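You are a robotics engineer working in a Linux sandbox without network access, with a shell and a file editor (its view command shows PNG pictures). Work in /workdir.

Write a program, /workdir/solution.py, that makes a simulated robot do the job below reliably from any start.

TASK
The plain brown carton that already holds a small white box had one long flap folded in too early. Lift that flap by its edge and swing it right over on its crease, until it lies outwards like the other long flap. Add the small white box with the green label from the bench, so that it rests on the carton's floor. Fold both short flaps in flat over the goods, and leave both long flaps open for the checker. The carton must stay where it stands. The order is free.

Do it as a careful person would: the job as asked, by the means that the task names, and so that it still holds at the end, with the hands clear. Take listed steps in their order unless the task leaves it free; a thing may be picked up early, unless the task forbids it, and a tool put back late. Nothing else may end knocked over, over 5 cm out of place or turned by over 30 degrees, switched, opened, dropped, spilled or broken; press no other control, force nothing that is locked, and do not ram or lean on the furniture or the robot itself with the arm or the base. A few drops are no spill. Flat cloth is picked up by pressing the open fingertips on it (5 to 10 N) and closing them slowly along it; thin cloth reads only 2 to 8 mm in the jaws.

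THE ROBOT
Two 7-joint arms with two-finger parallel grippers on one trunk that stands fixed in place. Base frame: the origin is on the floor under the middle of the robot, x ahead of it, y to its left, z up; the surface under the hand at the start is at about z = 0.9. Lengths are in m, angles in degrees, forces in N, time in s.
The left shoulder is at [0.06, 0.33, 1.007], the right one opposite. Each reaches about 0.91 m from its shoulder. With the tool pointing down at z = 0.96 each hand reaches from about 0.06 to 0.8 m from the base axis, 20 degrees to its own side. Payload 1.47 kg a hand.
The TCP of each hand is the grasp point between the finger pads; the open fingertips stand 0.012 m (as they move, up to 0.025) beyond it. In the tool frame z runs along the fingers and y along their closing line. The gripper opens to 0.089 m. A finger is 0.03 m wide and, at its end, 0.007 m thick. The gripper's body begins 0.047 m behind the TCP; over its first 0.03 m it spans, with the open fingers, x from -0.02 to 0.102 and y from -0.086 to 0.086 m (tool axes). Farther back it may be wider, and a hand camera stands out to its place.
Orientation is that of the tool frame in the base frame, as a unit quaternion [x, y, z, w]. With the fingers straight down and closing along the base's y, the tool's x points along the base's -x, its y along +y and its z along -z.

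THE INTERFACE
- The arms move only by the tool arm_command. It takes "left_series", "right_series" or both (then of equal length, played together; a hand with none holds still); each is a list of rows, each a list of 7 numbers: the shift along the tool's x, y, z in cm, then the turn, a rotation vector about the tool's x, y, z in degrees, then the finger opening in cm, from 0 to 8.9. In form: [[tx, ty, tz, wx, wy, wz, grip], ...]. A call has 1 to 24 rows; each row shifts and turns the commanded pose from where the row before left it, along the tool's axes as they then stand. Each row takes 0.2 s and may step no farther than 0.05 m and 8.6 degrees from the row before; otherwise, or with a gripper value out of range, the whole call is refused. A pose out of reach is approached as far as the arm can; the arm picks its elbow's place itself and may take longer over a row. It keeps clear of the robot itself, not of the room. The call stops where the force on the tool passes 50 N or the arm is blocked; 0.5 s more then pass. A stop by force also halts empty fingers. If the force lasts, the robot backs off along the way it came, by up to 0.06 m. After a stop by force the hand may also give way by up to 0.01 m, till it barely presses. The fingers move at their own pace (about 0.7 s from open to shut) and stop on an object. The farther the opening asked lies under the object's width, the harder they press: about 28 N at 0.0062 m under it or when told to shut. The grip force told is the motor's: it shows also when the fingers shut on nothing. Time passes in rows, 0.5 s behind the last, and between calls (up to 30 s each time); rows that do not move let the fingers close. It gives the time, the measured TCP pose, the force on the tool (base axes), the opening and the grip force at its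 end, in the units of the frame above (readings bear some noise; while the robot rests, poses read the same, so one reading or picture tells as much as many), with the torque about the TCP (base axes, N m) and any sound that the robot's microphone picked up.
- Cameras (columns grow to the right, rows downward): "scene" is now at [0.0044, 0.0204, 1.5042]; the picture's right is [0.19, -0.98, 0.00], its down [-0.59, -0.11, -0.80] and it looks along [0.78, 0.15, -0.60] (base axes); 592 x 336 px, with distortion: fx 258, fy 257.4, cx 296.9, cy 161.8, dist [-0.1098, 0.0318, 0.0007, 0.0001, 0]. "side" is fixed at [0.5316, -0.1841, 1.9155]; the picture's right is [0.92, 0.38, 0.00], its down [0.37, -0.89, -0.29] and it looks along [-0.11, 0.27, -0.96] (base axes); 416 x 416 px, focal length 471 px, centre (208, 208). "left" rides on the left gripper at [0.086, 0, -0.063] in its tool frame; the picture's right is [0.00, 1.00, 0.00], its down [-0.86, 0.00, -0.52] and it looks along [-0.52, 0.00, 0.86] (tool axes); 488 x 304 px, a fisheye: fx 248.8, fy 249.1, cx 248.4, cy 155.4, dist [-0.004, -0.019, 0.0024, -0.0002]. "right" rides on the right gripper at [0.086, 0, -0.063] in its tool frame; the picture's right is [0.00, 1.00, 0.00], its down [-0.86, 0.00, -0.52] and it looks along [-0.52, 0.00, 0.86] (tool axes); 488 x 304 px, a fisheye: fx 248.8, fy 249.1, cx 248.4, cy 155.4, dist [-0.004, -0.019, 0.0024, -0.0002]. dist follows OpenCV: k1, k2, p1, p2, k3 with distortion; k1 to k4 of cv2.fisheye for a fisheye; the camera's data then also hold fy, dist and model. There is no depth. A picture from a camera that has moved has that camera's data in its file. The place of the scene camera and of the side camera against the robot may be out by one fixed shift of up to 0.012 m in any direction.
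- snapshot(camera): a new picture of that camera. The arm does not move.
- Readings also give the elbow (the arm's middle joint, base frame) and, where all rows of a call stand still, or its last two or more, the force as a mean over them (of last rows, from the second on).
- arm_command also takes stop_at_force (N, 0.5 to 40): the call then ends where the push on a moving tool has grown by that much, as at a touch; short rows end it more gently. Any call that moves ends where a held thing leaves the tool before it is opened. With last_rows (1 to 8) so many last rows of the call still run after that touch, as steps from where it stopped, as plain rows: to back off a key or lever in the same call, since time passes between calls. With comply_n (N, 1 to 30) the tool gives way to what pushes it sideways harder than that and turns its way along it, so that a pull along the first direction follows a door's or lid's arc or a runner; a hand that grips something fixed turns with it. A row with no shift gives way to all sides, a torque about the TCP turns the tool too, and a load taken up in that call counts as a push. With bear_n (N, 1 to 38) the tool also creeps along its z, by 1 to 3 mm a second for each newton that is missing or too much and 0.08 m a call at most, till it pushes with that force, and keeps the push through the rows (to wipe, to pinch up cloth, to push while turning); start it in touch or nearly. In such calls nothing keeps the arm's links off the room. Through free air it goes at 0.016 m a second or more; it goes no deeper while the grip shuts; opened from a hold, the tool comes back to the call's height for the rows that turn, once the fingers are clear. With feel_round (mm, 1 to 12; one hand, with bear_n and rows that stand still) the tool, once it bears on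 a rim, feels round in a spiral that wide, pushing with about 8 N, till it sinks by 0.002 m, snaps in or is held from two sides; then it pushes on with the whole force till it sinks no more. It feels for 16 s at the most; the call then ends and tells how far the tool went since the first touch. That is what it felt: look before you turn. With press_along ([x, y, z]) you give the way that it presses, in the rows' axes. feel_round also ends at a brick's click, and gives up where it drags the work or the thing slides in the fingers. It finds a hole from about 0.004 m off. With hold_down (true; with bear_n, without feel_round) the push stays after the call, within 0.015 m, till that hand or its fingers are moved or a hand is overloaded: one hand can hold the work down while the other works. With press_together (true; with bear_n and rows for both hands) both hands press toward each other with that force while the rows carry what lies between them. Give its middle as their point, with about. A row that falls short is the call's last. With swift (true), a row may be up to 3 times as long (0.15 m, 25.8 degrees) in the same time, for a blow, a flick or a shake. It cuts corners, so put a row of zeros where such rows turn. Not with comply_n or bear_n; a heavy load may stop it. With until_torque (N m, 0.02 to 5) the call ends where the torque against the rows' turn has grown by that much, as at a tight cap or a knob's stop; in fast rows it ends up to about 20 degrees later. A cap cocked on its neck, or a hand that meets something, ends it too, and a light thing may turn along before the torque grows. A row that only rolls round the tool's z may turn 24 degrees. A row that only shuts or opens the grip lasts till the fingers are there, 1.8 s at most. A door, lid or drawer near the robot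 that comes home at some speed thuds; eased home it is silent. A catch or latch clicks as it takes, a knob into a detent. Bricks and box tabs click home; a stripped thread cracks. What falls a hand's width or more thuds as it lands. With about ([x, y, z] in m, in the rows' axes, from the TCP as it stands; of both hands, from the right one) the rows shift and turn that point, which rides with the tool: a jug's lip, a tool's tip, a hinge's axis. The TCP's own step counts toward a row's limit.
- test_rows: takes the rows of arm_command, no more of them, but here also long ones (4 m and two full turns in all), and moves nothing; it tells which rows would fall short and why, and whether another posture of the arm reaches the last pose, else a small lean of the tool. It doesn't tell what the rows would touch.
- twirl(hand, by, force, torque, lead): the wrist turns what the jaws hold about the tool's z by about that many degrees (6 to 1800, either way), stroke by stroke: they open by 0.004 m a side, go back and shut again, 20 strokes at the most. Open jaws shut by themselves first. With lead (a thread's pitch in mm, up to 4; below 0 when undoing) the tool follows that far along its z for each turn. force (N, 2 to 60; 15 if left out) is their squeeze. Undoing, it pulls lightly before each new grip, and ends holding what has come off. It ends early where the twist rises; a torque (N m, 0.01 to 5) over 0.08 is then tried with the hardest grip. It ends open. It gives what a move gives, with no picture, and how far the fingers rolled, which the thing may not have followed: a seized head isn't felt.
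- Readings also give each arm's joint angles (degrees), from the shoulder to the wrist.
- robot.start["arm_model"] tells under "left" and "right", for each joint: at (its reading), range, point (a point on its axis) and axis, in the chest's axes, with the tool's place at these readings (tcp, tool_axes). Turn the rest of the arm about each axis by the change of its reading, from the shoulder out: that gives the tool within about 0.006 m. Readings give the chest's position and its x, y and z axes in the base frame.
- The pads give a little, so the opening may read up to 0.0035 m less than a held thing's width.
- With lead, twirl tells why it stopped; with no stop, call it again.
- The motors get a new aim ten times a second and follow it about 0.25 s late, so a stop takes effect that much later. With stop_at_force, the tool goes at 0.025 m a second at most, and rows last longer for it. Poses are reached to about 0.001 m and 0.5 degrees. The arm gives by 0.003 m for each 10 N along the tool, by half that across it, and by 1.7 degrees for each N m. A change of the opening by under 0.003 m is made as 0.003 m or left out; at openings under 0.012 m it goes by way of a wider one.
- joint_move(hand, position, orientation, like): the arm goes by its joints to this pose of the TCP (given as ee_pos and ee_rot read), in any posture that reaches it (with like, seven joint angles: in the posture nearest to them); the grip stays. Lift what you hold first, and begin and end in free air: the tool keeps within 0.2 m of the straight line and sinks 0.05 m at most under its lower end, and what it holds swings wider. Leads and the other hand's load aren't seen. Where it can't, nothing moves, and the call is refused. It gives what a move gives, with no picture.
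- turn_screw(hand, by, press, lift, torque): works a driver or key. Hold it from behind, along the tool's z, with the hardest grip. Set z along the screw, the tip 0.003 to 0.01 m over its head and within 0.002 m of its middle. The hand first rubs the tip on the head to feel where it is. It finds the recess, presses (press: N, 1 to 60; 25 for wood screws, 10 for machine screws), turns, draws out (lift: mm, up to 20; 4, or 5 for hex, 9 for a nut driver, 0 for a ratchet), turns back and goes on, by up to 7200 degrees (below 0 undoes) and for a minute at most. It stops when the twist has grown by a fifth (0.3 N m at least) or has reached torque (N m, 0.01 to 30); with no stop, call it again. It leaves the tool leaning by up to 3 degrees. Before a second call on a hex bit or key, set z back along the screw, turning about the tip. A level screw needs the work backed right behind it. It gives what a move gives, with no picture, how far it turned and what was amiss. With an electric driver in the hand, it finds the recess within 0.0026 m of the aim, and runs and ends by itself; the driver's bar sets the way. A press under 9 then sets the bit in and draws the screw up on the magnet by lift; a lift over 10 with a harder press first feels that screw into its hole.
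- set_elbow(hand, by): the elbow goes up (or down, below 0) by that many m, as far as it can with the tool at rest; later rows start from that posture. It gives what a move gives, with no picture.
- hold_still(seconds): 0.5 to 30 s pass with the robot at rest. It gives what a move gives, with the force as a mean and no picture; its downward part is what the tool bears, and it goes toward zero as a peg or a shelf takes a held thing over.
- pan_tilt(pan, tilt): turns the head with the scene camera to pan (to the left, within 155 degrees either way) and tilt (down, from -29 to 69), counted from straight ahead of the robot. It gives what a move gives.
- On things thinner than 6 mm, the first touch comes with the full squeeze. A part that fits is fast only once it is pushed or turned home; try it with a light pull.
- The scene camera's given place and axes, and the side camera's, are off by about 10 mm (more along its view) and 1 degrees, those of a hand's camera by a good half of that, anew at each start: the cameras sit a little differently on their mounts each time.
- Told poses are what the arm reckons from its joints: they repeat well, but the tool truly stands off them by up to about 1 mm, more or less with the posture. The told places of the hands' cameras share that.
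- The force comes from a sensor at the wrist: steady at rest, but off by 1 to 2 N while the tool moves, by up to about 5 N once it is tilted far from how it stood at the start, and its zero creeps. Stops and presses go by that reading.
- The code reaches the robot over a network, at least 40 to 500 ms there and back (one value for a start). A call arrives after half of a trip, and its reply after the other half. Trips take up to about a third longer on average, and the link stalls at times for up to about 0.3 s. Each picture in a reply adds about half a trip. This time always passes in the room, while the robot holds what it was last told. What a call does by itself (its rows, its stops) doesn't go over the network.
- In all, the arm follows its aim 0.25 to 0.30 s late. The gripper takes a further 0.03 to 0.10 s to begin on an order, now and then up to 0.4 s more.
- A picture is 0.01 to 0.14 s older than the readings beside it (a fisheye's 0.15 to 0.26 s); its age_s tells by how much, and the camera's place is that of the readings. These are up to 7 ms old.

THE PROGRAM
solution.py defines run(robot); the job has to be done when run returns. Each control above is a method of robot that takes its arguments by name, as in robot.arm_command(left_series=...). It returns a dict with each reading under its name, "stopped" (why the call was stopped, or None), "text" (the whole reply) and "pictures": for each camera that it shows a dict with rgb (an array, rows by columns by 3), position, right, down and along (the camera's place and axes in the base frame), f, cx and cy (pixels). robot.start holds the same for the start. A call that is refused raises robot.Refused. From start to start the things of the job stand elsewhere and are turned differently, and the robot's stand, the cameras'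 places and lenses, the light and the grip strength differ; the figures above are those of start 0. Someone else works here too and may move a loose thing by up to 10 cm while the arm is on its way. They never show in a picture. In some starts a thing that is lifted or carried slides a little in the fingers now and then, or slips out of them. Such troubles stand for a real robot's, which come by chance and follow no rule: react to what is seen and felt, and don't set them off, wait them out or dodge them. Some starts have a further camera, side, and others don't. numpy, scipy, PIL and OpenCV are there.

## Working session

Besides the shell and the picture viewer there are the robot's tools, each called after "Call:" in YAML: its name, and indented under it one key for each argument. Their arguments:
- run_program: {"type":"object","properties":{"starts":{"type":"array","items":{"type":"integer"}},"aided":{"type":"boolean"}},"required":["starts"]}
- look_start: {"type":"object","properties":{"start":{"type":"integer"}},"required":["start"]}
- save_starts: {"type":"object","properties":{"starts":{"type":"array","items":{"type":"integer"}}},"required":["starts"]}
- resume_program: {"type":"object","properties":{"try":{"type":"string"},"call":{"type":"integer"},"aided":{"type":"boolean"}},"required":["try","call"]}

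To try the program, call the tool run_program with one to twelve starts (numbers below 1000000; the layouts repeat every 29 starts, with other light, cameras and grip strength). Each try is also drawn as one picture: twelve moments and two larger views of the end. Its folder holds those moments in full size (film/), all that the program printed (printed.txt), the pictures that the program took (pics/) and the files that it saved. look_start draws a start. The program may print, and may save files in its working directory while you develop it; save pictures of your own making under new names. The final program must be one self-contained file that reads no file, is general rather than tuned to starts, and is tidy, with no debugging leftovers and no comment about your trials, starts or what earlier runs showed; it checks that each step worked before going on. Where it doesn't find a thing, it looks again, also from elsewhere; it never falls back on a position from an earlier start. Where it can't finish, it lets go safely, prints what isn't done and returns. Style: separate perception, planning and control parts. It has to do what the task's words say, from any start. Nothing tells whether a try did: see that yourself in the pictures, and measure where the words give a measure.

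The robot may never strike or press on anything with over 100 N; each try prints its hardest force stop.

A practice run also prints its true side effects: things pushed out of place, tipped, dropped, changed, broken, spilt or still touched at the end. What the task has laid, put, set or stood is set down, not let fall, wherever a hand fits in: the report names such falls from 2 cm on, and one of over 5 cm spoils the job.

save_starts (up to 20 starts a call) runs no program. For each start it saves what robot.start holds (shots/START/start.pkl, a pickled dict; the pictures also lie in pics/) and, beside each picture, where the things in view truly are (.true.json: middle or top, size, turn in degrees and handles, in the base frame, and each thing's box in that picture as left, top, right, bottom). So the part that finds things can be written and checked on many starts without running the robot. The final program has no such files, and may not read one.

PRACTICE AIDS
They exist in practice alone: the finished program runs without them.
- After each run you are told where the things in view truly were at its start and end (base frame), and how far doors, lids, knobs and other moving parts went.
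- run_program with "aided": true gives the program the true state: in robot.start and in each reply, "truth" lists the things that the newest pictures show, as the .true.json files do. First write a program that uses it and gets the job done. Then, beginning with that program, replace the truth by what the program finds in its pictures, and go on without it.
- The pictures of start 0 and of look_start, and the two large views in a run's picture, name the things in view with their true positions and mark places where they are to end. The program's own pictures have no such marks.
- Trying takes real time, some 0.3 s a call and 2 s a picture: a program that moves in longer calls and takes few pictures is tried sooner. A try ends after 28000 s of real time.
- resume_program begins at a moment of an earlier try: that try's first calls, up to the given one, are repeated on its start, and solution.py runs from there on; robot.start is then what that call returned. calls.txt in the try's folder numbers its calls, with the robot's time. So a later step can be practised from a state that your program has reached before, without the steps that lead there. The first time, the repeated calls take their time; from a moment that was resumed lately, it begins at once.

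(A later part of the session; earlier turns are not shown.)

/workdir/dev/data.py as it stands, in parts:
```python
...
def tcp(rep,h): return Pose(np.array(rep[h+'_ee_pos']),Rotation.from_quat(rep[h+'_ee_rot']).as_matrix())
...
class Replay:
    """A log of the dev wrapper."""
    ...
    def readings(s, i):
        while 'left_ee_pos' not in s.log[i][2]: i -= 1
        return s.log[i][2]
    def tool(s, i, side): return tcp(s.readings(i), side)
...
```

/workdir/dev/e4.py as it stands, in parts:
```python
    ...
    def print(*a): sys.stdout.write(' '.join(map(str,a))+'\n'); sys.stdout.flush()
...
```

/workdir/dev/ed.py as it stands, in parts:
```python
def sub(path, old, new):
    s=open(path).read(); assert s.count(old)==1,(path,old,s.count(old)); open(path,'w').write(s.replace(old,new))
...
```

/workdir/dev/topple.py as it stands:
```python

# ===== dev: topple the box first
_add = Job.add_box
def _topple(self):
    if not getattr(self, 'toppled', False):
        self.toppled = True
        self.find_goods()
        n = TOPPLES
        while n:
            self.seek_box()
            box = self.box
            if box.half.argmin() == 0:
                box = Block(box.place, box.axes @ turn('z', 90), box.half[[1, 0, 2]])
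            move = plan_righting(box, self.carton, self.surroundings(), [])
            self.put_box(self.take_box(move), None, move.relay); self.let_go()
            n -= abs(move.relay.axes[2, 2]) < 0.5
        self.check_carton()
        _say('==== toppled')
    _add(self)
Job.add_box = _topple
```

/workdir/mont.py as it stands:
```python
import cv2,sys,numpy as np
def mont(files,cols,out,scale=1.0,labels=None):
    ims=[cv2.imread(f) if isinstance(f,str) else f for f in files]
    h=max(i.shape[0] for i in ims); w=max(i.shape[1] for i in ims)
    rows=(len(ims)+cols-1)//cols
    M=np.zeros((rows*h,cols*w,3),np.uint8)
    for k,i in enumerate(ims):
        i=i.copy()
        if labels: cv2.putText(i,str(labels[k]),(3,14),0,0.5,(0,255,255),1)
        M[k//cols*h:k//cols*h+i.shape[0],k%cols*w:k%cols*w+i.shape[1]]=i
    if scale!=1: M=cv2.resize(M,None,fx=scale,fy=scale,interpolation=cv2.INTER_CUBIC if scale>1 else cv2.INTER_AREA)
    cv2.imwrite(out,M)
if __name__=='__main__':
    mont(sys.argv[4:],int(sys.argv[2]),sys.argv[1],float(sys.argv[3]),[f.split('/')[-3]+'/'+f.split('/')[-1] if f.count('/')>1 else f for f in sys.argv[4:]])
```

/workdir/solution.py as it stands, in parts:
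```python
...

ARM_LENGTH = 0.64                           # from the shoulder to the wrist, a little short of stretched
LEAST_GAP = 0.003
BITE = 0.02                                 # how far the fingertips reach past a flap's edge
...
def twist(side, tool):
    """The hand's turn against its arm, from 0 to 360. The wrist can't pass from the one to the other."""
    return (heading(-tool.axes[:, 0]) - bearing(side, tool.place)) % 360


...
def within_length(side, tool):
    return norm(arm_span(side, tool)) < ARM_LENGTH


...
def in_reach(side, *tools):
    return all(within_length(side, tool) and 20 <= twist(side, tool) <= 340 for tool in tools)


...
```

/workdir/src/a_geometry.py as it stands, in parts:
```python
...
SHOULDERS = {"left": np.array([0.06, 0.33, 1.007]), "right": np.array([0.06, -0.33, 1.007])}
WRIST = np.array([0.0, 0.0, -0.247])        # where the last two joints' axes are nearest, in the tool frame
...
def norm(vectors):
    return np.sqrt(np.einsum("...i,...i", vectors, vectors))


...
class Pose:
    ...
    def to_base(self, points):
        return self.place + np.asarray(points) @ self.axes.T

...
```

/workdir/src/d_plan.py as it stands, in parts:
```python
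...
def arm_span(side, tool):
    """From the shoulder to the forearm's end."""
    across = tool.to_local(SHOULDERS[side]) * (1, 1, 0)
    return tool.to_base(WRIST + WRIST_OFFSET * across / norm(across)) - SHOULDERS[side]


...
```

```bash
cd /workdir; cat src/b_fit.py src/c_find.py; cat build.sh; cat dev/wrap.py
```

```text
# ----------------------------------------------------------------------------- perception

MOUNT_SPREAD = {"scene": np.array([0.01] * 3 + [0.015] * 3),
                "left": np.array([0.004] * 3 + [0.007] * 3),
                "right": np.array([0.004] * 3 + [0.007] * 3)}
FAINT_EDGE, CLEAR_EDGE = 0.02, 0.08         # change of colour per pixel, relative to the brightness


class View:
    """One picture with its camera. mounts holds each camera's shift and turn on its mount."""

    def __init__(self, name, picture, mounts, robot_blocks):
        self.name, self.picture, self.mounts, self.robot_blocks = name, picture, mounts, robot_blocks
        self.rgb = cv2.GaussianBlur(picture["rgb"].astype(np.float32), (0, 0), 0.7)
        self.told = Pose(np.array(picture["position"], float),
                         np.column_stack([picture["right"], picture["down"], picture["along"]]))

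    def camera(self, mount=None):
        mount = self.mounts[self.name] if mount is None else mount
        return self.told.carry(Pose(mount[:3], Rotation.from_rotvec(mount[3:]).as_matrix()))

    def project(self, points, mount=None):
        picture = self.picture
        x, y, z = np.moveaxis(self.camera(mount).to_local(points), -1, 0)
        k = picture.get("dist", np.zeros(5))
        if picture.get("model") == "fisheye":
            radius = np.hypot(x, y) + 1e-9
            angle = np.arctan2(radius, z)
            sq = np.minimum(angle, 1.5) ** 2
            scale = angle * (1 + sq * (k[0] + sq * (k[1] + sq * (k[2] + sq * k[3])))) / radius
            x, y = x * scale, y * scale
        else:
            x, y = x / np.maximum(z, 1e-3), y / np.maximum(z, 1e-3)
            sq = np.minimum(x * x + y * y, 2.5)
            scale = 1 + sq * (k[0] + sq * (k[1] + sq * k[4]))
            x, y = (x * scale + 2 * k[2] * x * y + k[3] * (sq + 2 * x * x),
                    y * scale + 2 * k[3] * x * y + k[2] * (sq + 2 * y * y))
        return np.stack([picture["cx"] + picture["f"] * x,
                         picture["cy"] + picture.get("fy", picture["f"]) * y], -1)

    def project_edges(self, points, tangents):
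        """The points' pixels, and the edges' directions there."""
        pixels = self.project(points)
        ways = self.project(points + 0.002 * tangents) - pixels
        return pixels, ways / (norm(ways)[..., None] + 1e-9)

    def framed(self, pixels, border=3):
        """Whether pixels lie in the picture, clear of a fisheye's dark corners."""
        size = np.array(self.rgb.shape[1::-1])
        inside = np.all((pixels > border) & (pixels < size - 1 - border), axis=-1)
        if self.picture.get("model") == "fisheye":
            inside &= norm(pixels - size / 2) < 0.52 * size[0]
        return inside

    def sees(self, points, blocks=()):
        eye = self.camera().place
        seen = self.framed(self.project(points))
        for block in list(blocks) + self.robot_blocks:
            seen &= ~block.hides(eye, points)
        return seen

    @cached_property
    def colours(self):
        """Masks of the colours that matter, judged against the bench's wood in the same picture."""
        red, green, blue = np.moveaxis(np.log(self.rgb + 8), -1, 0)
        tone = np.stack([red - blue, red - green, green], -1)
        woody = tone[(np.abs(tone[..., 0] - 0.7) < 0.3) & (np.abs(tone[..., 1] - 0.23) < 0.16)]
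        if len(woody) < 500:
            woody = np.array([[0.67, 0.24, 5.0]])
        wood = np.median(woody[woody[:, 2] >= np.percentile(woody[:, 2], 50)], axis=0)
        warmth, redness, light = np.moveaxis(tone - wood, -1, 0)
        masks = {"wood": (warmth > -0.2) & (warmth < 0.35) & (np.abs(redness - 0.02) < 0.11) & (light > -0.8),
                 "card": (np.abs(warmth + 0.07) < 0.22) & (np.abs(redness - 0.02) < 0.1) & (light < -0.15),
                 "white": (np.abs(warmth + 0.52) < 0.26) & (np.abs(redness + 0.17) < 0.14) & (light > -1.1),
                 "green": (redness < -0.25) & (np.abs(warmth - redness + 0.36) < 0.18) & (light > -1.3)}
        masks["white"] |= masks["green"]
        masks["print"] = ndimage.binary_erosion(ndimage.binary_closing(masks["white"], iterations=2), iterations=3)
        band = ndimage.binary_opening(ndimage.binary_closing(masks["green"], iterations=4), iterations=4)
        masks["band"] = ndimage.binary_dilation(band, iterations=4)
        return {name: mask.astype(np.float32) for name, mask in masks.items()}

    @cached_property
    def edge_field(self):
        """The blurred direction of edges, as cosine and sine of twice their angle."""
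        level = norm(self.rgb)[..., None] + 40
        down, right = (part / level for part in np.gradient(self.rgb, axis=(0, 1)))
        field = np.stack([np.sum(down * down - right * right, -1), -2 * np.sum(down * right, -1)], -1)
        field /= norm(field)[..., None] + (2 * FAINT_EDGE) ** 2
        return cv2.GaussianBlur(field.astype(np.float32), (0, 0), 2.0)

    def shows(self, colour, points):
        return sample(self.colours[colour], self.project(points))

    def sweep(self, blocks, shifts, spacing):
        """For each shift of the blocks, roughly how well their silhouettes lie on edges."""
        total, count = np.zeros(len(shifts)), np.zeros(len(shifts))
        for block in blocks:
            local, ways, signs = edge_points(block, spacing)
            rows, columns = np.nonzero(faces_shown(block, signs, self.camera().place - shifts) == 1)
            pixels, ways = self.project_edges(block.to_base(local)[columns] + shifts[rows],
                                              (ways @ block.axes.T)[columns])
            doubled = np.stack([ways[:, 0] ** 2 - ways[:, 1] ** 2, 2 * ways[:, 0] * ways[:, 1]], -1)
            total += np.bincount(rows, np.sum(sample(self.edge_field, pixels) * doubled, -1)
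                                 * self.framed(pixels), len(shifts))
            count += np.bincount(rows, minlength=len(shifts))
        return total / np.maximum(count, 1)


def sample(image, pixels):
    """Values of an image at pixels (any shape by 2), linearly interpolated."""
    flat = pixels.reshape(-1, 2).astype(np.float32)
    padded = np.pad(flat, ((0, 1024 - len(flat) % 1024), (0, 0))).reshape(-1, 1024, 2)
    values = cv2.remap(image, padded, None, cv2.INTER_LINEAR, borderMode=cv2.BORDER_REPLICATE)
    return values.reshape(-1, *image.shape[2:])[:len(flat)].reshape(*pixels.shape[:-1], *image.shape[2:])


def edge_points(block, spacing):
    """Points on a block's edges in its own frame, the edges' directions, and the faces that meet there."""
    local, ways, signs = [], [], []
    for along, first, second in product(np.flatnonzero(block.half > CARD), (-1, 1), (-1, 1)):
        count = max(2, int(2 * block.half[along] / spacing))
        ticks = ((np.arange(count) + 0.5) / count * 2 - 1) * 0.95
        way, sign = np.zeros((count, 3)), np.zeros((count, 3))
        way[:, along], sign[:, (along + 1) % 3], sign[:, (along + 2) % 3] = 1, first, second
        local.append((sign + ticks[:, None] * way) * block.half)
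        ways.append(way)
        signs.append(sign)
    return np.vstack(local), np.vstack(ways), np.vstack(signs)


def faces_shown(block, signs, eyes):
    """How many of each edge's two faces are turned to the eye. With one, it is on the silhouette."""
    return np.sum(signs * block.to_local(eyes)[..., None, :] > block.half, axis=-1)


@dataclass
class Outline:
    """Points on the edges that some blocks show in a view, each in its own block's frame."""
    view: View
    owner: np.ndarray
    local: np.ndarray
    points: np.ndarray
    tangents: np.ndarray
    outer: np.ndarray                       # whether it is on the silhouette

    @classmethod
    def of(cls, view, blocks, screens=(), spacing=0.008, flaps=False):
        """screens may hide edges. Of flaps only the silhouette counts, and not the crease at -x."""
        eye = view.camera().place
        parts = []
        for index, block in enumerate(blocks):
            local, ways, signs = edge_points(block, spacing)
            faces = faces_shown(block, signs, eye)
            keep = (faces == 1) & (signs[:, 0] >= 0) if flaps else faces > 0
            parts.append((np.full(keep.sum(), index), local[keep], block.to_base(local[keep]),
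                          ways[keep] @ block.axes.T, faces[keep] == 1))
        fields = [np.concatenate(part) for part in zip(*parts)]
        keep = view.sees(fields[2], [block.grown(-0.0005) for block in blocks] + list(screens))
        return cls(view, *(field[keep] for field in fields))

    def placed(self, blocks):
        places, axes = np.array([b.place for b in blocks]), np.array([b.axes for b in blocks])
        return places[self.owner] + np.einsum("nij,nj->ni", axes[self.owner], self.local)

    def match(self, search):
        """For each point the picture's edge within search (m): pixel, normal, miss (px), contrast."""
        pixels, ways = self.view.project_edges(self.points, self.tangents)
        normals = np.stack([-ways[:, 1], ways[:, 0]], -1)
        span = np.maximum(2.0, search * self.view.picture["f"] / norm(self.points - self.view.camera().place))
        steps = np.arange(-np.ceil(span.max()) - 2, np.ceil(span.max()) + 3)
        line = pixels[:, None] + steps[:, None] * normals[:, None]
        profile = sum(sample(self.view.rgb, line + t * ways[:, None]) for t in (-1.5, 0, 1.5)) / 3
        contrast = norm(profile[:, 2:] - profile[:, :-2]) / 2 / (norm(profile[:, 1:-1]) + 40)
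        before, peak, after, steps = contrast[:, :-2], contrast[:, 1:-1], contrast[:, 2:], steps[2:-2]
        merit = np.minimum(peak, 2 * CLEAR_EDGE) * np.exp(-(steps / span[:, None]) ** 2)
        merit *= (peak >= before) & (peak > after) & (np.abs(steps) <= span[:, None])
        for colour, doubt in (("print", 0.8), ("band", 1.0)):
            merit *= 1 - doubt * sample(self.view.colours[colour], line[:, 2:-2])
        best = (np.arange(len(merit)), merit.argmax(1))
        bend = np.maximum(2 * peak[best] - before[best] - after[best], 1e-6)
        miss = steps[best[1]] + np.clip((after[best] - before[best]) / (2 * bend), -0.5, 0.5)
        return pixels + miss[:, None] * normals, normals, miss, peak[best] * (merit[best] > 0)

    def support(self, slack=0.0015):
        """For each point, from 0 to 1, how well an edge in the picture bears it out."""
        if not len(self.points):
            return np.zeros(0)
        _, _, miss, contrast = self.match(2 * slack)
        allowed = np.maximum(1.2, slack * self.view.picture["f"] / norm(self.points - self.view.camera().place))
        return np.clip(contrast / FAINT_EDGE - 0.5, 0, 1) * np.exp(-(miss / allowed) ** 2 / 2)


def fit_edges(shape, start, spread, views, searches, calibrate=False):
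    """Fits a shape's parameters, and with calibrate also the cameras' mounts, to the edges in views.

    shape(parameters) gives the blocks and the options of Outline.of; spread says how far each
    parameter may lie from start; searches is the falling series of distances to look for edges.
    """
    names = sorted({view.name for view in views}) if calibrate else []
    mounts, count = views[0].mounts, len(start)
    prior = np.concatenate([start] + [np.zeros(6) for _ in names])
    spread = np.concatenate([spread] + [MOUNT_SPREAD[name] for name in names])
    state = np.concatenate([start] + [mounts[name] for name in names])

    def mount_of(name, values):
        return values[count:].reshape(-1, 6)[names.index(name)] if calibrate else None

    for search in searches:
        blocks, options = shape(state[:count])
        outlines = [o for o in (Outline.of(view, blocks, **options) for view in views) if len(o.points)]
        if not outlines:
            break
        targets, normals, _, contrast = (np.concatenate(part) for part in zip(*(o.match(search) for o in outlines)))
        scale = np.concatenate([np.maximum(0.7, 0.3 * search * o.view.picture["f"]
                                           / norm(o.points - o.view.camera().place)) for o in outlines])

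        def misses(values):
            moved = shape(values[:count])[0]
            pixels = np.vstack([o.view.project(o.placed(moved), mount_of(o.view.name, values)) for o in outlines])
            return np.sum((pixels - targets) * normals, axis=1)

        miss = misses(state)
        slopes = np.column_stack([(misses(state + 0.01 * nudge) - miss) / 0.01 for nudge in np.diag(spread)])
        trust = np.clip((contrast - FAINT_EDGE / 2) / CLEAR_EDGE, 0, 1) / scale ** 2
        step = np.zeros(len(state))
        for softness in (3, 2, 1.5, 1, 1):
            weighted = slopes.T * trust / (1 + ((miss + slopes @ step) / (softness * scale)) ** 2) ** 2
            step = -np.linalg.solve(weighted @ slopes + np.eye(len(state)),
                                    weighted @ miss + (state - prior) / spread)
        state = state + step * spread
        for name in names:
            mounts[name] = mount_of(name, state).copy()
    return state[:count]


WIDE_SEARCH = (0.025, 0.02, 0.015, 0.01, 0.007, 0.005, 0.003, 0.003)
NEAR_SEARCH = (0.008, 0.005, 0.003, 0.003)
SURE, LIKELY, POSSIBLE = 0.8, 0.6, 0.3      # levels of support


def grid(xs, ys, step, z=0.0):
    """Points on a level rectangle."""
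    x, y = np.meshgrid(np.arange(xs[0], xs[1], step), np.arange(ys[0], ys[1], step), indexing="ij")
    return np.stack([x, y, np.full_like(x, z)], -1)


def distinct(scored, count, apart):
    """The best things of a list of (score, thing), each more than apart from the better ones."""
    kept = []
    for _, thing in sorted(scored, key=lambda pair: -pair[0]):
        if len(kept) < count and all(norm(thing.place - other.place) > apart for other in kept):
            kept.append(thing)
    return kept


def carton_outline(view, carton, screens=()):
    return Outline.of(view, [carton.flap(name) for name in FLAPS], carton.walls() + list(screens), flaps=True)


def carton_support(views, carton, screens=()):
    """From 0 to 1, how well the views bear the carton out."""
    support = np.concatenate([carton_outline(view, carton, screens).support() for view in views])
    return support.sum() / max(len(support), 40)


def fit_carton(carton, views, searches, calibrate=False, screens=()):
    def unpack(values):
        return Carton(np.array([values[0], values[1], BENCH_Z]), values[2], dict(zip(FLAPS, values[3:])))

    def shape(values):
        moved = unpack(values)
        return [moved.flap(name) for name in FLAPS], dict(screens=moved.walls() + list(screens), flaps=True)

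    start = np.array([*carton.place[:2], carton.yaw] + [carton.angles[name] for name in FLAPS])
    return unpack(fit_edges(shape, start, [0.02, 0.02, 5, 4, 4, 4, 4], views, searches, calibrate))


def read_flaps(carton, views, screens=()):
    """The carton with each flap at the angle whose edges the views show best."""
    for name in FLAPS:
        others = [carton.flap(other) for other in FLAPS if other != name] + carton.walls() + list(screens)
< truncated lines 284-286 >
...carton, angles={name: angle}).flap(name)
            return sum(np.sum(Outline.of(view, [flap], others, 0.012, flaps=True).support(0.002) - 0.45)
                       for view in views)

        best = max([carton.angles[name], *np.arange(0, 191, 3.0)], key=merit)
        carton = replace(carton, angles={**carton.angles, name: best})
    return carton


def find_carton(views, angle_sets):
    """Searches the bench for a carton whose flaps stand about as in one of angle_sets."""
    places = grid((0.3, 0.85), (-0.55, 0.55), 0.012).reshape(-1, 3)
    scored = []
    for yaw, angles in product(np.arange(-42, 43, 7.0), angle_sets):
        carton = Carton(BENCH_Z * UP, yaw, angles)
        flaps = [carton.flap(name) for name in FLAPS]
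        spots = np.vstack([flap.to_base([(0, s * 0.7 * flap.half[1], 0) for s in (-1, 0, 1)]) for flap in flaps])
        brown = sum(view.shows("card", places[:, None] + spots).mean(1) for view in views)
        likely = np.argsort(-brown)[:200]
        scores = brown[likely] * sum(view.sweep(flaps, places[likely], 0.03) for view in views)
        scored += [(scores[k], replace(carton, place=carton.place + places[likely[k]]))
                   for k in np.argsort(-scores)[:3]]
    mounts, results = views[0].mounts, []
    before = dict(mounts)
    for guess in distinct(scored, 4, 0.02):
        carton = fit_carton(guess, views, WIDE_SEARCH, calibrate=True)
        results.append((carton_support(views, carton), carton))
        mounts.update(before)
    return max(results, key=lambda pair: pair[0])


# How far a box may lie from a guess: shifts along its own axes, then turns about them (radians)
STANDING = np.array([0.02, 0.02, 0.001, 1e-4, 1e-4, 0.2])
STEADY = np.array([0.004, 0.002, 0.004, 0.01, 0.01, 0.01])
TWISTING = np.array([0.006, 0.006, 0.006, 0.1, 0.05, 0.02])
SLIDING = np.array([0.015, 0.002, 0.015, 0.02, 0.3, 0.02])
LOOSE = np.array([0.015, 0.015, 0.015, 0.3, 0.3, 0.3])
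ROUNDING = 0.0005                           # its rounded edges make a box look this much smaller all round


def nudged(box, by):
    return box.shifted(box.axes @ by[:3]).turned(Rotation.from_rotvec(by[3:]).as_matrix())


def box_support(views, box, screens=()):
    """From 0 to 1, how well the views bear out a white box: its edges, and the colour of its top."""
    edges, weights, white = [], [], []
    top = box.grown(-0.006).surface(0.01)
    top = top[top[:, 2] > np.percentile(top[:, 2], 70) - 0.001]
    for view in views:
        outline = Outline.of(view, [box], screens, 0.005)
        beyond = box.to_base(outline.local * (1 + 0.006 / box.half))
        edges.append(outline.support() * (1 - 0.4 * outline.outer * view.shows("white", beyond)))
        weights.append(np.where(outline.outer, 1.0, 0.4))
        white.append(view.shows("white", top[view.sees(top, screens)]))
    edges, weights, white = np.concatenate(edges), np.concatenate(weights), np.concatenate(white)
    return edges @ weights / max(weights.sum(), 30) * min(1.0, (white.sum() + 1) / (len(white) + 1) / 0.85)


def explained(view, box, screens):
    """The length of the box's edges that the view bears out, less the length that it doesn't (px)."""
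    outline = Outline.of(view, [box.grown(-ROUNDING)], screens, 0.0015)
    _, once = np.unique(view.project(outline.points) // 6, axis=0, return_index=True)
    return 5 * np.sum(2 * outline.support()[once] - 1)


def label_of(view, box, screens):
    """For each point of the box's skin, whether the view shows green there."""
    skin = box.surface(0.002)
    return (view.shows("green", skin) > 0.5) & view.sees(skin, list(screens) + [box.grown(-0.001)])


def lid_behind(views, box, screens):
    """A box on its end, with its x pointing from its lid to its bottom: the green band lies nearer to the lid."""
    skin = box.surface(0.002)
    ahead = sum(box.to_local(skin[label_of(view, box, screens)])[:, 0].sum() for view in views)
    return box.turned(turn("z", 180)) if ahead > 0 else box


def fit_box(guess, views, screens, freedom):
    """The box near a guess that the views show: its support, and the box."""
    shown = guess.grown(-ROUNDING)
    nudge = fit_edges(lambda values: ([nudged(shown, values)], dict(screens=screens, spacing=0.005)),
                      np.zeros(6), freedom, views, np.minimum((0.012,) + NEAR_SEARCH, freedom[0]))
    return box_support(views, nudged(shown, nudge), screens), nudged(guess, nudge * (freedom > 0.001))


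def track_box(known, views, screens, freedom):
    """Like fit_box, but where the fit is poor it starts again from all round the known pose."""
    best = fit_box(known, views, screens, freedom)
    if best[0] > SURE:
        return best
    guesses = [nudged(known, sign * step) for step in np.diag(freedom)[freedom > 0.01] for sign in (-1, -0.5, 0.5, 1)]
    return max([best] + [fit_box(guess, views, screens, freedom) for guess in guesses], key=lambda pair: pair[0])


def find_held(known, label, pads, view, screens, freedom):
    """The box between the pads (a point). It may have slid and pivoted there since its label was noted."""
    def likeness(box):
        green = label_of(view, box, screens)
        return 2 * np.sum(green & label) / (green.sum() + label.sum() + 20)

    support, steady = fit_box(known, [view], screens, freedom)
    if support > SURE:
        return steady
    guesses = [nudged(known, np.array([x, 0, z, 0, np.radians(pitch), 0])) for x, z, pitch
               in product(np.arange(-0.048, 0.05, 0.016), (0.012, 0, -0.012, -0.024), (0, -22, 22, -45, 45))]
    fits = [fit_box(guess, [view], screens, np.maximum(freedom, SLIDING))
            for guess in guesses if guess.distance(pads) < 0.02]
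    options = [steady] + [box for its_support, box in fits if its_support > POSSIBLE and box.distance(pads) < 0.02]
    lead = max(50, 1000 * (support - 0.5))
    return max(options, key=lambda box: explained(view, box, screens) + 600 * likeness(box) + lead * (box is steady))


def find_boxes(views, places, sizes, screens):
    """Searches for white boxes that stand on places: (support, box) for each, the best first."""
    found = []
    for size in sizes:
        top = places + (size[2] - 0.01) * UP
        likely = places[sum(view.sees(top, screens) * (view.shows("white", top) - 0.4) for view in views) > 0.3]
        scored = []
        for yaw in np.arange(0, 180, 12.0) if len(likely) else ():
            box = standing_box(0, 0, 0, yaw, size)
            spots = likely[:, None] + box.grown(-0.01).corners()
            scores = sum(view.sweep([box], likely, 0.02) * view.shows("white", spots).mean(1) for view in views)
            scored += [(scores[k], box.shifted(likely[k])) for k in np.argsort(-scores)[:25]]
        guesses = distinct(scored, 3, 0.01) + distinct(scored, 5, 0.06)[1:]
        found += [fit_box(guess, views, screens, STANDING) for guess in guesses]
    return sorted(found, key=lambda pair: -pair[0])


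def find_box(views, places, screens):
    """The likeliest box to add on places, whichever way up it stands or leans: its support, and the box."""
    found = find_boxes(views, places, BOX_STANCES, screens)
    if not found:
        return 0.0, None
    if found[0][0] < SURE:
        loose = [track_box(guess, views, screens, LOOSE) for _, guess in found[:3]]
        found += [(support - 0.1, box) for support, box in loose if can_lean(box, screens)]
    support, box = max(found, key=lambda pair: pair[0])
    return support, restanced(box)


def can_lean(box, blocks):
    """Whether the box is tilted, and sticks neither in the bench nor in the blocks."""
    skin = box.surface(0.01)
    depth = max(BENCH_Z - skin[:, 2].min(), *(-block.distance(skin).min() for block in blocks))
    return np.abs(box.axes[2]).max() < np.cos(np.radians(7)) and depth < 0.005


class Bench:
    """The bench top and the things on it, the carton and the box left out.

    Space counts as taken unless some view shows bare wood through it.
    """
    CELL = 0.006

    def __init__(self, views, carton, box=None):
        self.floor = grid((0.1, 0.9), (-0.7, 0.8), self.CELL, BENCH_Z)
        screens = carton.blocks()
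        seen = np.array([view.sees(self.floor, screens) for view in views])
        wood = np.sum(seen & [view.shows("wood", self.floor) > 0.9 for view in views], axis=0)
        labels = ndimage.label(ndimage.binary_opening((wood >= 2) & (wood >= 0.7 * seen.sum(0)), iterations=3))[0]
        surest = np.argwhere((labels > 0) & (np.bincount(labels.ravel())[labels] > 300))
        top = np.zeros(labels.shape, np.uint8)
        cv2.fillConvexPoly(top, cv2.convexHull(surest[:, ::-1].astype(np.int32)), 1)
        self.inland = self.CELL * ndimage.distance_transform_edt(top)

        behind_edge = np.logical_or.accumulate(self.inland > 0.015, axis=0)
        feet = behind_edge & (wood == 0) & seen.any(0) & ~carton.contains(self.floor, 0.015)
        feet = ndimage.binary_dilation(ndimage.binary_opening(feet), iterations=2)
        taken = np.repeat(feet[..., None], 45, axis=2)
        points = self.floor[0, 0] + self.CELL * np.argwhere(taken)
        left = np.flatnonzero(~carton.contains(points, 0.015) & (box is None or box.distance(points) > 0.015))
        for view in views:
            clear = view.shows("wood", points[left]) > 0.9
            if box is not None:
                eye = view.camera().place
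                clear |= (box.hides(eye, eye + 9 * (points[left] - eye)) & ~box.hides(eye, points[left])
                          & (view.shows("white", points[left]) > 0.1))
            clear[clear] = view.sees(points[left[clear]], screens)
            left = left[~clear]
        taken[taken] = np.isin(np.arange(len(points)), left)
        borne = ndimage.maximum_filter1d(taken, 7, axis=2, mode="constant", cval=True, origin=3)
        self.gaps = self.CELL * ndimage.distance_transform_edt(~(taken & np.logical_and.accumulate(borne, axis=2)))

    def distance(self, points):
        """From the nearest thing on the bench."""
        cells = np.moveaxis((points - self.floor[0, 0]) / self.CELL, -1, 0)
        return ndimage.map_coordinates(self.gaps, cells, order=1, cval=1.0) - self.CELL / 2
#!/bin/sh
cd /workdir
if [ "$1" = final ]; then cat src/*.py > solution.py; else cat src/*.py dev/wrap.py > solution.py; fi
python3 -c "import ast;ast.parse(open('/workdir/solution.py').read())"


# ============ DEV WRAPPER ============
import pickle as _pk, time as _time, sys as _sys, traceback as _tb
_run = run
_OUT = None
def _say(*a):
    _OUT.write(' '.join(str(x) for x in a) + '\n'); _OUT.flush()
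class _Rec:
    def __init__(s, robot):
        s._r = robot; s.start = robot.start; s.Refused = robot.Refused; s.log = [('start', None, robot.start)]; s.truth = {}; s.t = 0; s.note(robot.start)
    def note(s, rep):
        for t in rep.get('truth') or []: s.truth[t['name']] = t
        s.t = rep.get('t', s.t)
    def __getattr__(s, name):
        f = getattr(s._r, name)
        def call(**kw):
            rep = f(**kw); s.log.append((name, kw, rep)); s.note(rep)
            if name == 'set_elbow': _say('      #%d elbow' % (len(s.log) - 1), kw['hand'], rep[kw['hand'] + '_elbow'], rep[kw['hand'] + '_joint angles'][2], rep['stopped'])
            if name == 'arm_command':
                side = 'left' if 'left_series' in kw else 'right'
                snd = [l for l in rep['text'].split('\n') if 'sound' in l.lower() or 'heard' in l.lower()]
                if rep['stopped'] or snd: _say('      #%d STOP' % (len(s.log) - 1), side, (rep['stopped'] or '')[:70], rep[side + '_ee_pos'], rep[side + '_force'], rep[side + '_width'], snd)
            return rep
        return call
def _d(x):
    if isinstance(x, Block):
        return 'Box(%s y%.0f tilt%.0f h%.0f)' % (x.place.round(4).tolist(), heading(x.axes[:, 0]), np.degrees(np.arccos(min(1, abs(x.axes[2, 2])))), x.half[2] * 2000)
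    if isinstance(x, Pose): return 'P(%s y%.0f z%s)' % (x.place.round(3).tolist(), heading(-x.axes[:, 0]), x.axes[:, 2].round(2).tolist())
    if isinstance(x, Carton): return 'Carton(%s %.1f %s)' % (x.place[:2].round(4).tolist(), x.yaw, [round(float(v), 1) for v in x.angles.values()])
    if isinstance(x, Grip): return 'Grip(%s z%s o%.3f c%.1f)' % (x.held.place.round(4).tolist(), x.held.axes[2].round(2).tolist(), x.opening, x.cost)
    if isinstance(x, Move): return 'Move(%s %s %s relay=%s)' % (x.side, _d(x.grip), _d(x.grip.tool_at(x.box)), _d(x.relay))
    if isinstance(x, Stroke): return 'Stroke(%s %s)' % (x.side, _d(x.entry))
    if isinstance(x, (tuple, list)): return '[' + ', '.join(_d(v) for v in x[:3]) + ('..%d' % len(x) if len(x) > 3 else '') + ']'
    if isinstance(x, (float, np.floating)): return '%.3f' % x
    if isinstance(x, np.ndarray): return str(x.round(3).tolist())
    return str(x) if isinstance(x, (str, bool, int, type(None), np.bool_)) else type(x).__name__
def _trace(rec):
    G = globals(); depth = [0]
    def wrap(owner, name, args=False, result=True):
        f = owner[name] if isinstance(owner, dict) else getattr(owner, name)
        def g(*a, **k):
            t = _time.process_time()
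            if args: _say('  ' * depth[0] + '#%d t%.0f > %s' % (len(rec.log) - 1, rec.t, name), *[_d(x) for x in a[1:]])
            depth[0] += 1
            try: r = f(*a, **k)
            except Setback as e:
                _say('  ' * depth[0] + '!! %s: %s' % (name, e)); raise
            finally: depth[0] -= 1
            if result and not (name == 'follow' and r):
                extra = ''
                if name in ('track_box', 'find_boxes', 'find_held') and 'box of cable clips' in rec.truth:
                    t_ = rec.truth['box of cable clips']; extra = '  TRUE %s y%s tilt%s' % (t_['centre'], t_['yaw'], t_['tilt'])
                if name == 'follow': extra = _d(a[0].tool(a[1])) + ' wanted ' + _d(a[2][-1])
                _say('  ' * depth[0] + '#%d %s -> %s (%.1fs)%s' % (len(rec.log) - 1, name, _d(r), _time.process_time() - t, extra))
            return r
        if isinstance(owner, dict): owner[name] = g
        else: setattr(owner, name, g)
    for n in ('find_carton', 'carton_support', 'find_boxes', 'track_box', 'find_held', 'plan_move', 'plan_righting', 'read_flaps', 'find_box'): wrap(G, n)
    fc = G['fit_carton']
    def fc2(c, v, *a, **k):
        r = fc(c, v, *a, **k)
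        if len(v) > 3: _say('  ' * depth[0] + 'fit_carton', _d(r))
        return r
    G['fit_carton'] = fc2
    for n in ('swing', 'inspect', 'take_box', 'put_box', 'let_go', 'check_carton', 'seek_box'): wrap(Job, n, True, False)
    wrap(Job, 'plan_way'); wrap(Rig, 'follow'); wrap(Job, 'set_flaps', False, False)
def run(robot, save=True):
    global _OUT
    _OUT = open('out.txt', 'w') if save else _sys.stdout
    rec = _Rec(robot); _trace(rec)
    try: _run(rec)
    except Exception:
        _say(_tb.format_exc()); raise
    finally:
        _say('end t', rec.t, 'calls', len(rec.log), 'cpu %.0f' % _time.process_time())
        if save: _pk.dump(rec.log, open('log.pkl', 'wb'))
```

```bash
cd /workdir; cat > dev/t40.py <<'E'
from data import *
for run in ('015_start0','015_start11'):
    r=Replay(run)
    print(r.log[0][2]['arm_model']['left']['range'])
    for i in (76,79,82,100):
        rep=r.readings(i); t=r.tool(i,'left')
        print(i,rep['left_joint angles'],rep['left_elbow'],'span',norm(arm_span('left',t)), 'wrist',t.to_base(WRIST), rep['stopped'])
        if i==79: print(r.log[i][2]['text'][:600])
# span statistic in successful runs
import glob
mins=[]
for d in sorted(glob.glob('/workdir/runs/01[234]_*')):
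    if not os.path.exists(d+'/log.pkl'): continue
    r=Replay(d.split('/')[-1]); m=(9,)
    for i,l in enumerate(r.log):
        if l[0]=='arm_command':
            for s in SHOULDERS:
                m=min(m,(norm(arm_span(s,tcp(l[2],s))),i,s,l[2][s+'_joint angles'][3]))
    print(d[-12:],m)
E
timeout 500 python3 -u dev/t40.py
```

```text
[[-175.0, 175.0], [-116.0, 118.0], [-175.0, 175.0], [-3.0, 181.0], [-175.0, 175.0], [-95.0, 178.0], [-175.0, 175.0]]
76 [-32.8, -31.7, 20.4, 140.2, -5.7, 81.6, -53.3] [-0.0239, 0.2541, 1.282] span 0.3399909596701615 wrist [0.381 0.375 1.222] None
79 [-35.2, -59.4, 5.2, 162.0, 19.4, 61.6, -45.1] [-0.1218, 0.196, 1.2009] span 0.2290283296371011 wrist [0.23  0.433 1.221] None
taken
82 [19.3, -115.6, -45.9, 180.9, -69.0, 75.8, 30.1] [-0.192, 0.458, 0.9141] span 0.10653977581196988 wrist [0.151 0.385 1.153] None
100 [21.2, -115.4, -44.8, 181.0, -71.1, 75.8, 33.7] [-0.188, 0.466, 0.9151] span 0.10568608839334653 wrist [0.152 0.379 1.154] None
[[-175.0, 175.0], [-116.0, 118.0], [-175.0, 175.0], [-3.0, 181.0], [-175.0, 175.0], [-95.0, 178.0], [-175.0, 175.0]]
76 [19.3, -52.8, -3.4, 156.0, -4.8, 68.0, 8.5] [-0.1291, 0.3988, 1.2259] span 0.26258366906930736 wrist [0.277 0.272 1.234] None
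79 [58.6, -115.0, -34.4, 180.9, -65.9, 80.2, 41.7] [-0.063, 0.588, 0.922] span 0.10810255388025115 wrist [0.148 0.306 1.163] None
t: 153.6
left_ee_pos: [0.3215, 0.2661, 0.9915]
left_ee_rot: [0.914, -0.104, 0.389, 0.044]
left_force: [0.2, 0.5, -1.1]
left_ft_torque: [-0.06, 0.04, -0.05]
left_width: 0.064
left_grip_force: 27.6
left_joint angles: [58.6, -115.0, -34.4, 180.9, -65.9, 80.2, 41.7]
left_elbow: [-0.063, 0.588, 0.922]
left hand out of reach, approached as far as the arm can: row 7 (row 7: joint 2, 4 at its end (1 is at the shoulder); short by 0.001 m and 6.0 degrees)
right_ee_pos: [0.3006, -0.4605, 1.2699]
right_ee_rot: [0.706, 0.708, 0.0, 0.0]
right_force: [-0.1, -0.2, 0.5]
right_ft_torque: [0.03, -0.01, -0.01]
ri
82 [58.2, -115.3, -34.8, 181.1, -66.1, 80.2, 41.6] [-0.0641, 0.5869, 0.921] span 0.10657616671972331 wrist [0.148 0.307 1.161] None
100 [59.5, -115.6, -35.6, 181.1, -68.0, 80.8, 42.4] [-0.0571, 0.5888, 0.9191] span 0.10628115278591133 wrist [0.15  0.305 1.16 ] None
/012_start13 (np.float64(0.361518065958827), 55, 'left', 135.7)
/012_start14 (np.float64(0.24698524651393425), 99, 'left', 158.4)
/012_start15 (np.float64(0.34408307271043254), 29, 'right', 138.4)
/012_start16 (np.float64(0.36094883845103315), 55, 'left', 135.9)
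/012_start17 (np.float64(0.26652572676003194), 63, 'left', 155.1)
s/012_start7 (np.float64(0.3093274013010913), 29, 'right', 146.5)
/013_start47 (np.float64(0.30557055667840693), 450, 'left', 146.0)
/013_start48 (np.float64(0.33271436792793835), 29, 'right', 141.1)
/013_start49 (np.float64(0.265775564412236), 64, 'left', 155.0)
/013_start50 (np.float64(0.32580400194432607), 94, 'left', 143.2)
/013_start52 (np.float64(0.30840041961549935), 29, 'right', 146.3)
/014_start47 (np.float64(0.3077055440512755), 29, 'right', 146.6)
/014_start53 (np.float64(0.2994438447706824), 64, 'left', 148.6)
/014_start54 (np.float64(0.32780034192426233), 56, 'left', 142.9)
/014_start55 (np.float64(0.31701685138928587), 65, 'left', 145.1)
/014_start56 (np.float64(0.366175952374894), 29, 'right', 133.5)
/014_start57 (np.float64(0.23298080556506565), 155, 'left', 161.8)
```

```bash
cd /workdir; cat > /tmp/e.py <<'E'
exec(open('/workdir/dev/ed.py').read())
sub(D,'''ARM_LENGTH = 0.64                           # from the shoulder to the wrist, a little short of stretched
''','''ARM_FOLDED, ARM_LENGTH = 0.2, 0.64           # from the shoulder to the wrist, a little short of the elbow's stops
''')
sub(D,'''    return all(within_length(side, tool) and 20 <= twist(side, tool) <= 340 for tool in tools)''',
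'''    return all(ARM_FOLDED < norm(arm_span(side, tool)) < ARM_LENGTH and 20 <= twist(side, tool) <= 340
               for tool in tools)''')
E
python3 /tmp/e.py; cat dev/ed.py; ./build.sh; cat dev/topple.py >> solution.py; echo "TOPPLES = 1" >> solution.py; grep -n ARM_FOLDED solution.py
```

```text
def sub(path, old, new):
    s=open(path).read(); assert s.count(old)==1,(path,old,s.count(old)); open(path,'w').write(s.replace(old,new))
def between(path, a, b, new):
    s=open(path).read(); assert s.count(a)==1,(a,s.count(a)); i=s.index(a); j=s.index(b,i+1) if b else len(s); open(path,'w').write(s[:i]+new+s[j:])
A,B,C,D,E,F=['/workdir/src/'+n for n in ('a_geometry.py','b_fit.py','c_find.py','d_plan.py','e_control.py','f_job.py')]
706:ARM_FOLDED, ARM_LENGTH = 0.2, 0.64           # from the shoulder to the wrist, a little short of the elbow's stops
771:    return all(ARM_FOLDED < norm(arm_span(side, tool)) < ARM_LENGTH and 20 <= twist(side, tool) <= 340
```

Call:
run_program:
  starts: [0,11]
  aided: true

```text
start 0: the program ran to its end; ended at 326 s after 181 calls; force stops 0; side effects: none; picture: runs/016_start0/film.png
truly, at the start (base frame, m): order box long back flap middle [0.576, -0.08, 1.023], turned to 21.6 degrees (shut 0.0, open 190.0); box of cable clips middle [0.317, 0.426, 0.925], turned 129.0 degrees; order box inside top [0.53, -0.08, 0.904], turned -90.0 degrees; order box short left flap middle [0.53, 0.061, 1.036], turned to 125.0 degrees (shut 0.0, open 190.0); order box short right flap middle [0.53, -0.221, 1.036], turned to 125.0 degrees (shut 0.0, open 190.0); order box long front flap middle [0.407, -0.08, 1.007], turned to 180.5 degrees (shut 0.0, open 190.0); box of wood screws middle [0.53, -0.14, 0.934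], turned -90.0 degrees; order box middle [0.53, -0.08, 0.953], turned -90.0 degrees; tape gun middle [0.638, -0.386, 0.933], turned -112.0 degrees
truly, at the end (base frame, m): order box long back flap middle [0.653, -0.08, 1.008], turned to 180.4 degrees (shut 0.0, open 190.0); box of cable clips middle [0.53, -0.027, 0.929], turned 60.0 degrees; order box inside top [0.53, -0.08, 0.904], turned -90.0 degrees; order box short left flap middle [0.53, -0.002, 1.005], turned to 2.2 degrees (shut 0.0, open 190.0); order box short right flap middle [0.53, -0.158, 1.004], turned to 2.0 degrees (shut 0.0, open 190.0); order box long front flap middle [0.407, -0.08, 1.007], turned to 181.1 degrees (shut 0.0, open 190.0); staple gun lever middle [0.548, 0.456, 1.032], turned to -0.0 degrees (shut 0.0, open 22.0); staple gun magazine slider middle [0.529, 0.334, 0.916], slid to 0.0 (shut 0.0, open 0.09); box of wood screws middle [0.53, -0.14, 0.934], turned -90.0 degrees; staple gun middle [0.545, 0.436, 0.961], turned -99.0 degrees; order box middle [0.53, -0.08, 0.953], turned -90.0 degrees; tape gun middle [0.638, -0.386, 0.933], turned -112.0 degrees; stretch film dispenser middle [0.669, 0.263, 0.936], turned -52.0 degrees; tape gun tape roll middle [0.498, -0.538, 0.928], turned to 0.1 degrees (shut 0.0, open 360.0)
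truly, parts that move: order box long back flap turns from 0 (shut) to 190 (open) degrees: 21.6 at the start, 21.6 to 180.4 on the way, 180.4 at the end; order box short left flap turns from 0 (shut) to 190 (open) degrees: 125 at the start, 2.2 to 125.1 on the way, 2.2 at the end; order box short right flap turns from 0 (shut) to 190 (open) degrees: 125 at the start, 2 to 125.2 on the way, 2 at the end; order box long front flap turns from 0 (shut) to 190 (open) degrees: 180.5 at the start, 180.5 to 181.1 on the way, 181.1 at the end; staple gun lever turns from 0 (shut) to 22 (open) degrees: -0 at the start, -0 to -0 on the way, -0 at the end; staple gun magazine slider slides from 0 (shut) to 90 (open) mm: 0 at the start, 0 to 0 on the way, 0 at the end; tape gun tape roll turns from 0 (shut) to 360 (open) degrees: 0.1 at the start, 0.1 to 0.1 on the way, 0.1 at the end; tape gun pressure roller turns from 0 (shut) to 360 (open) degrees: -0 at the start, -0 to -0 on the way, -0 at the end
Trying again: the box was moved.
Done.

start 11: the program ran to its end; ended at 343 s after 181 calls; force stops 0; side effects: none; picture: runs/016_start11/film.png
truly, at the start (base frame, m): order box long back flap middle [0.576, -0.08, 1.023], turned to 21.6 degrees (shut 0.0, open 190.0); box of cable clips middle [0.312, 0.27, 0.925], turned -5.0 degrees; order box inside top [0.53, -0.08, 0.904], turned -90.0 degrees; order box short left flap middle [0.53, 0.061, 1.036], turned to 125.0 degrees (shut 0.0, open 190.0); order box short right flap middle [0.53, -0.221, 1.036], turned to 125.0 degrees (shut 0.0, open 190.0); order box long front flap middle [0.407, -0.08, 1.007], turned to 180.5 degrees (shut 0.0, open 190.0); tape gun middle [0.638, -0.386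, 0.933], turned -112.0 degrees; box of wood screws middle [0.53, -0.14, 0.934], turned -90.0 degrees; tape gun tape roll middle [0.498, -0.538, 0.928], turned to 0.1 degrees (shut 0.0, open 360.0); tape gun pressure roller middle [0.653, -0.454, 0.936], turned to -0.0 degrees (shut 0.0, open 360.0); order box middle [0.53, -0.08, 0.953], turned -90.0 degrees; tape gun middle [0.426, -0.599, 0.933], turned -86.0 degrees; staple gun magazine slider middle [0.529, 0.334, 0.916], slid to 0.0 (shut 0.0, open 0.09); staple gun lever middle [0.548, 0.456, 1.032], turned to -0.0 degrees (shut 0.0, open 22.0); tape gun tape roll middle [0.729, -0.363, 0.928], turned to 0.1 degrees (shut 0.0, open 360.0); stretch film dispenser middle [0.669, 0.263, 0.936], turned -52.0 degrees
truly, at the end (base frame, m): order box long back flap middle [0.653, -0.08, 1.007], turned to 180.9 degrees (shut 0.0, open 190.0); box of cable clips middle [0.53, -0.025, 0.929], turned -120.0 degrees; order box inside top [0.53, -0.08, 0.904], turned -90.0 degrees; order box short left flap middle [0.53, -0.002, 1.004], turned to 1.8 degrees (shut 0.0, open 190.0); order box short right flap middle [0.53, -0.158, 1.005], turned to 2.2 degrees (shut 0.0, open 190.0); order box long front flap middle [0.407, -0.08, 1.007], turned to 181.0 degrees (shut 0.0, open 190.0); staple gun lever middle [0.548, 0.456, 1.032], turned to -0.0 degrees (shut 0.0, open 22.0); staple gun magazine slider middle [0.529, 0.334, 0.916], slid to 0.0 (shut 0.0, open 0.09); box of wood screws middle [0.53, -0.14, 0.934], turned -90.0 degrees; staple gun middle [0.545, 0.436, 0.961], turned -99.0 degrees; order box middle [0.53, -0.08, 0.953], turned -90.0 degrees; stretch film dispenser middle [0.669, 0.263, 0.936], turned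 -52.0 degrees; tape gun middle [0.638, -0.386, 0.933], turned -112.0 degrees
truly, parts that move: order box long back flap turns from 0 (shut) to 190 (open) degrees: 21.6 at the start, 21.6 to 180.9 on the way, 180.9 at the end; order box short left flap turns from 0 (shut) to 190 (open) degrees: 125 at the start, 1.8 to 125.1 on the way, 1.8 at the end; order box short right flap turns from 0 (shut) to 190 (open) degrees: 125 at the start, 2.2 to 125.1 on the way, 2.2 at the end; order box long front flap turns from 0 (shut) to 190 (open) degrees: 180.5 at the start, 180.5 to 181 on the way, 181 at the end; tape gun tape roll turns from 0 (shut) to 360 (open) degrees: 0.1 at the start, 0.1 to 0.1 on the way, 0.1 at the end; tape gun pressure roller turns from 0 (shut) to 360 (open) degrees: -0 at the start, -0 to -0 on the way, -0 at the end; staple gun magazine slider slides from 0 (shut) to 90 (open) mm: 0 at the start, 0 to 0 on the way, 0 at the end; staple gun lever turns from 0 (shut) to 22 (open) degrees: -0 at the start, -0 to -0 on the way, -0 at the end
Trying again: the box was moved.
Done.
```

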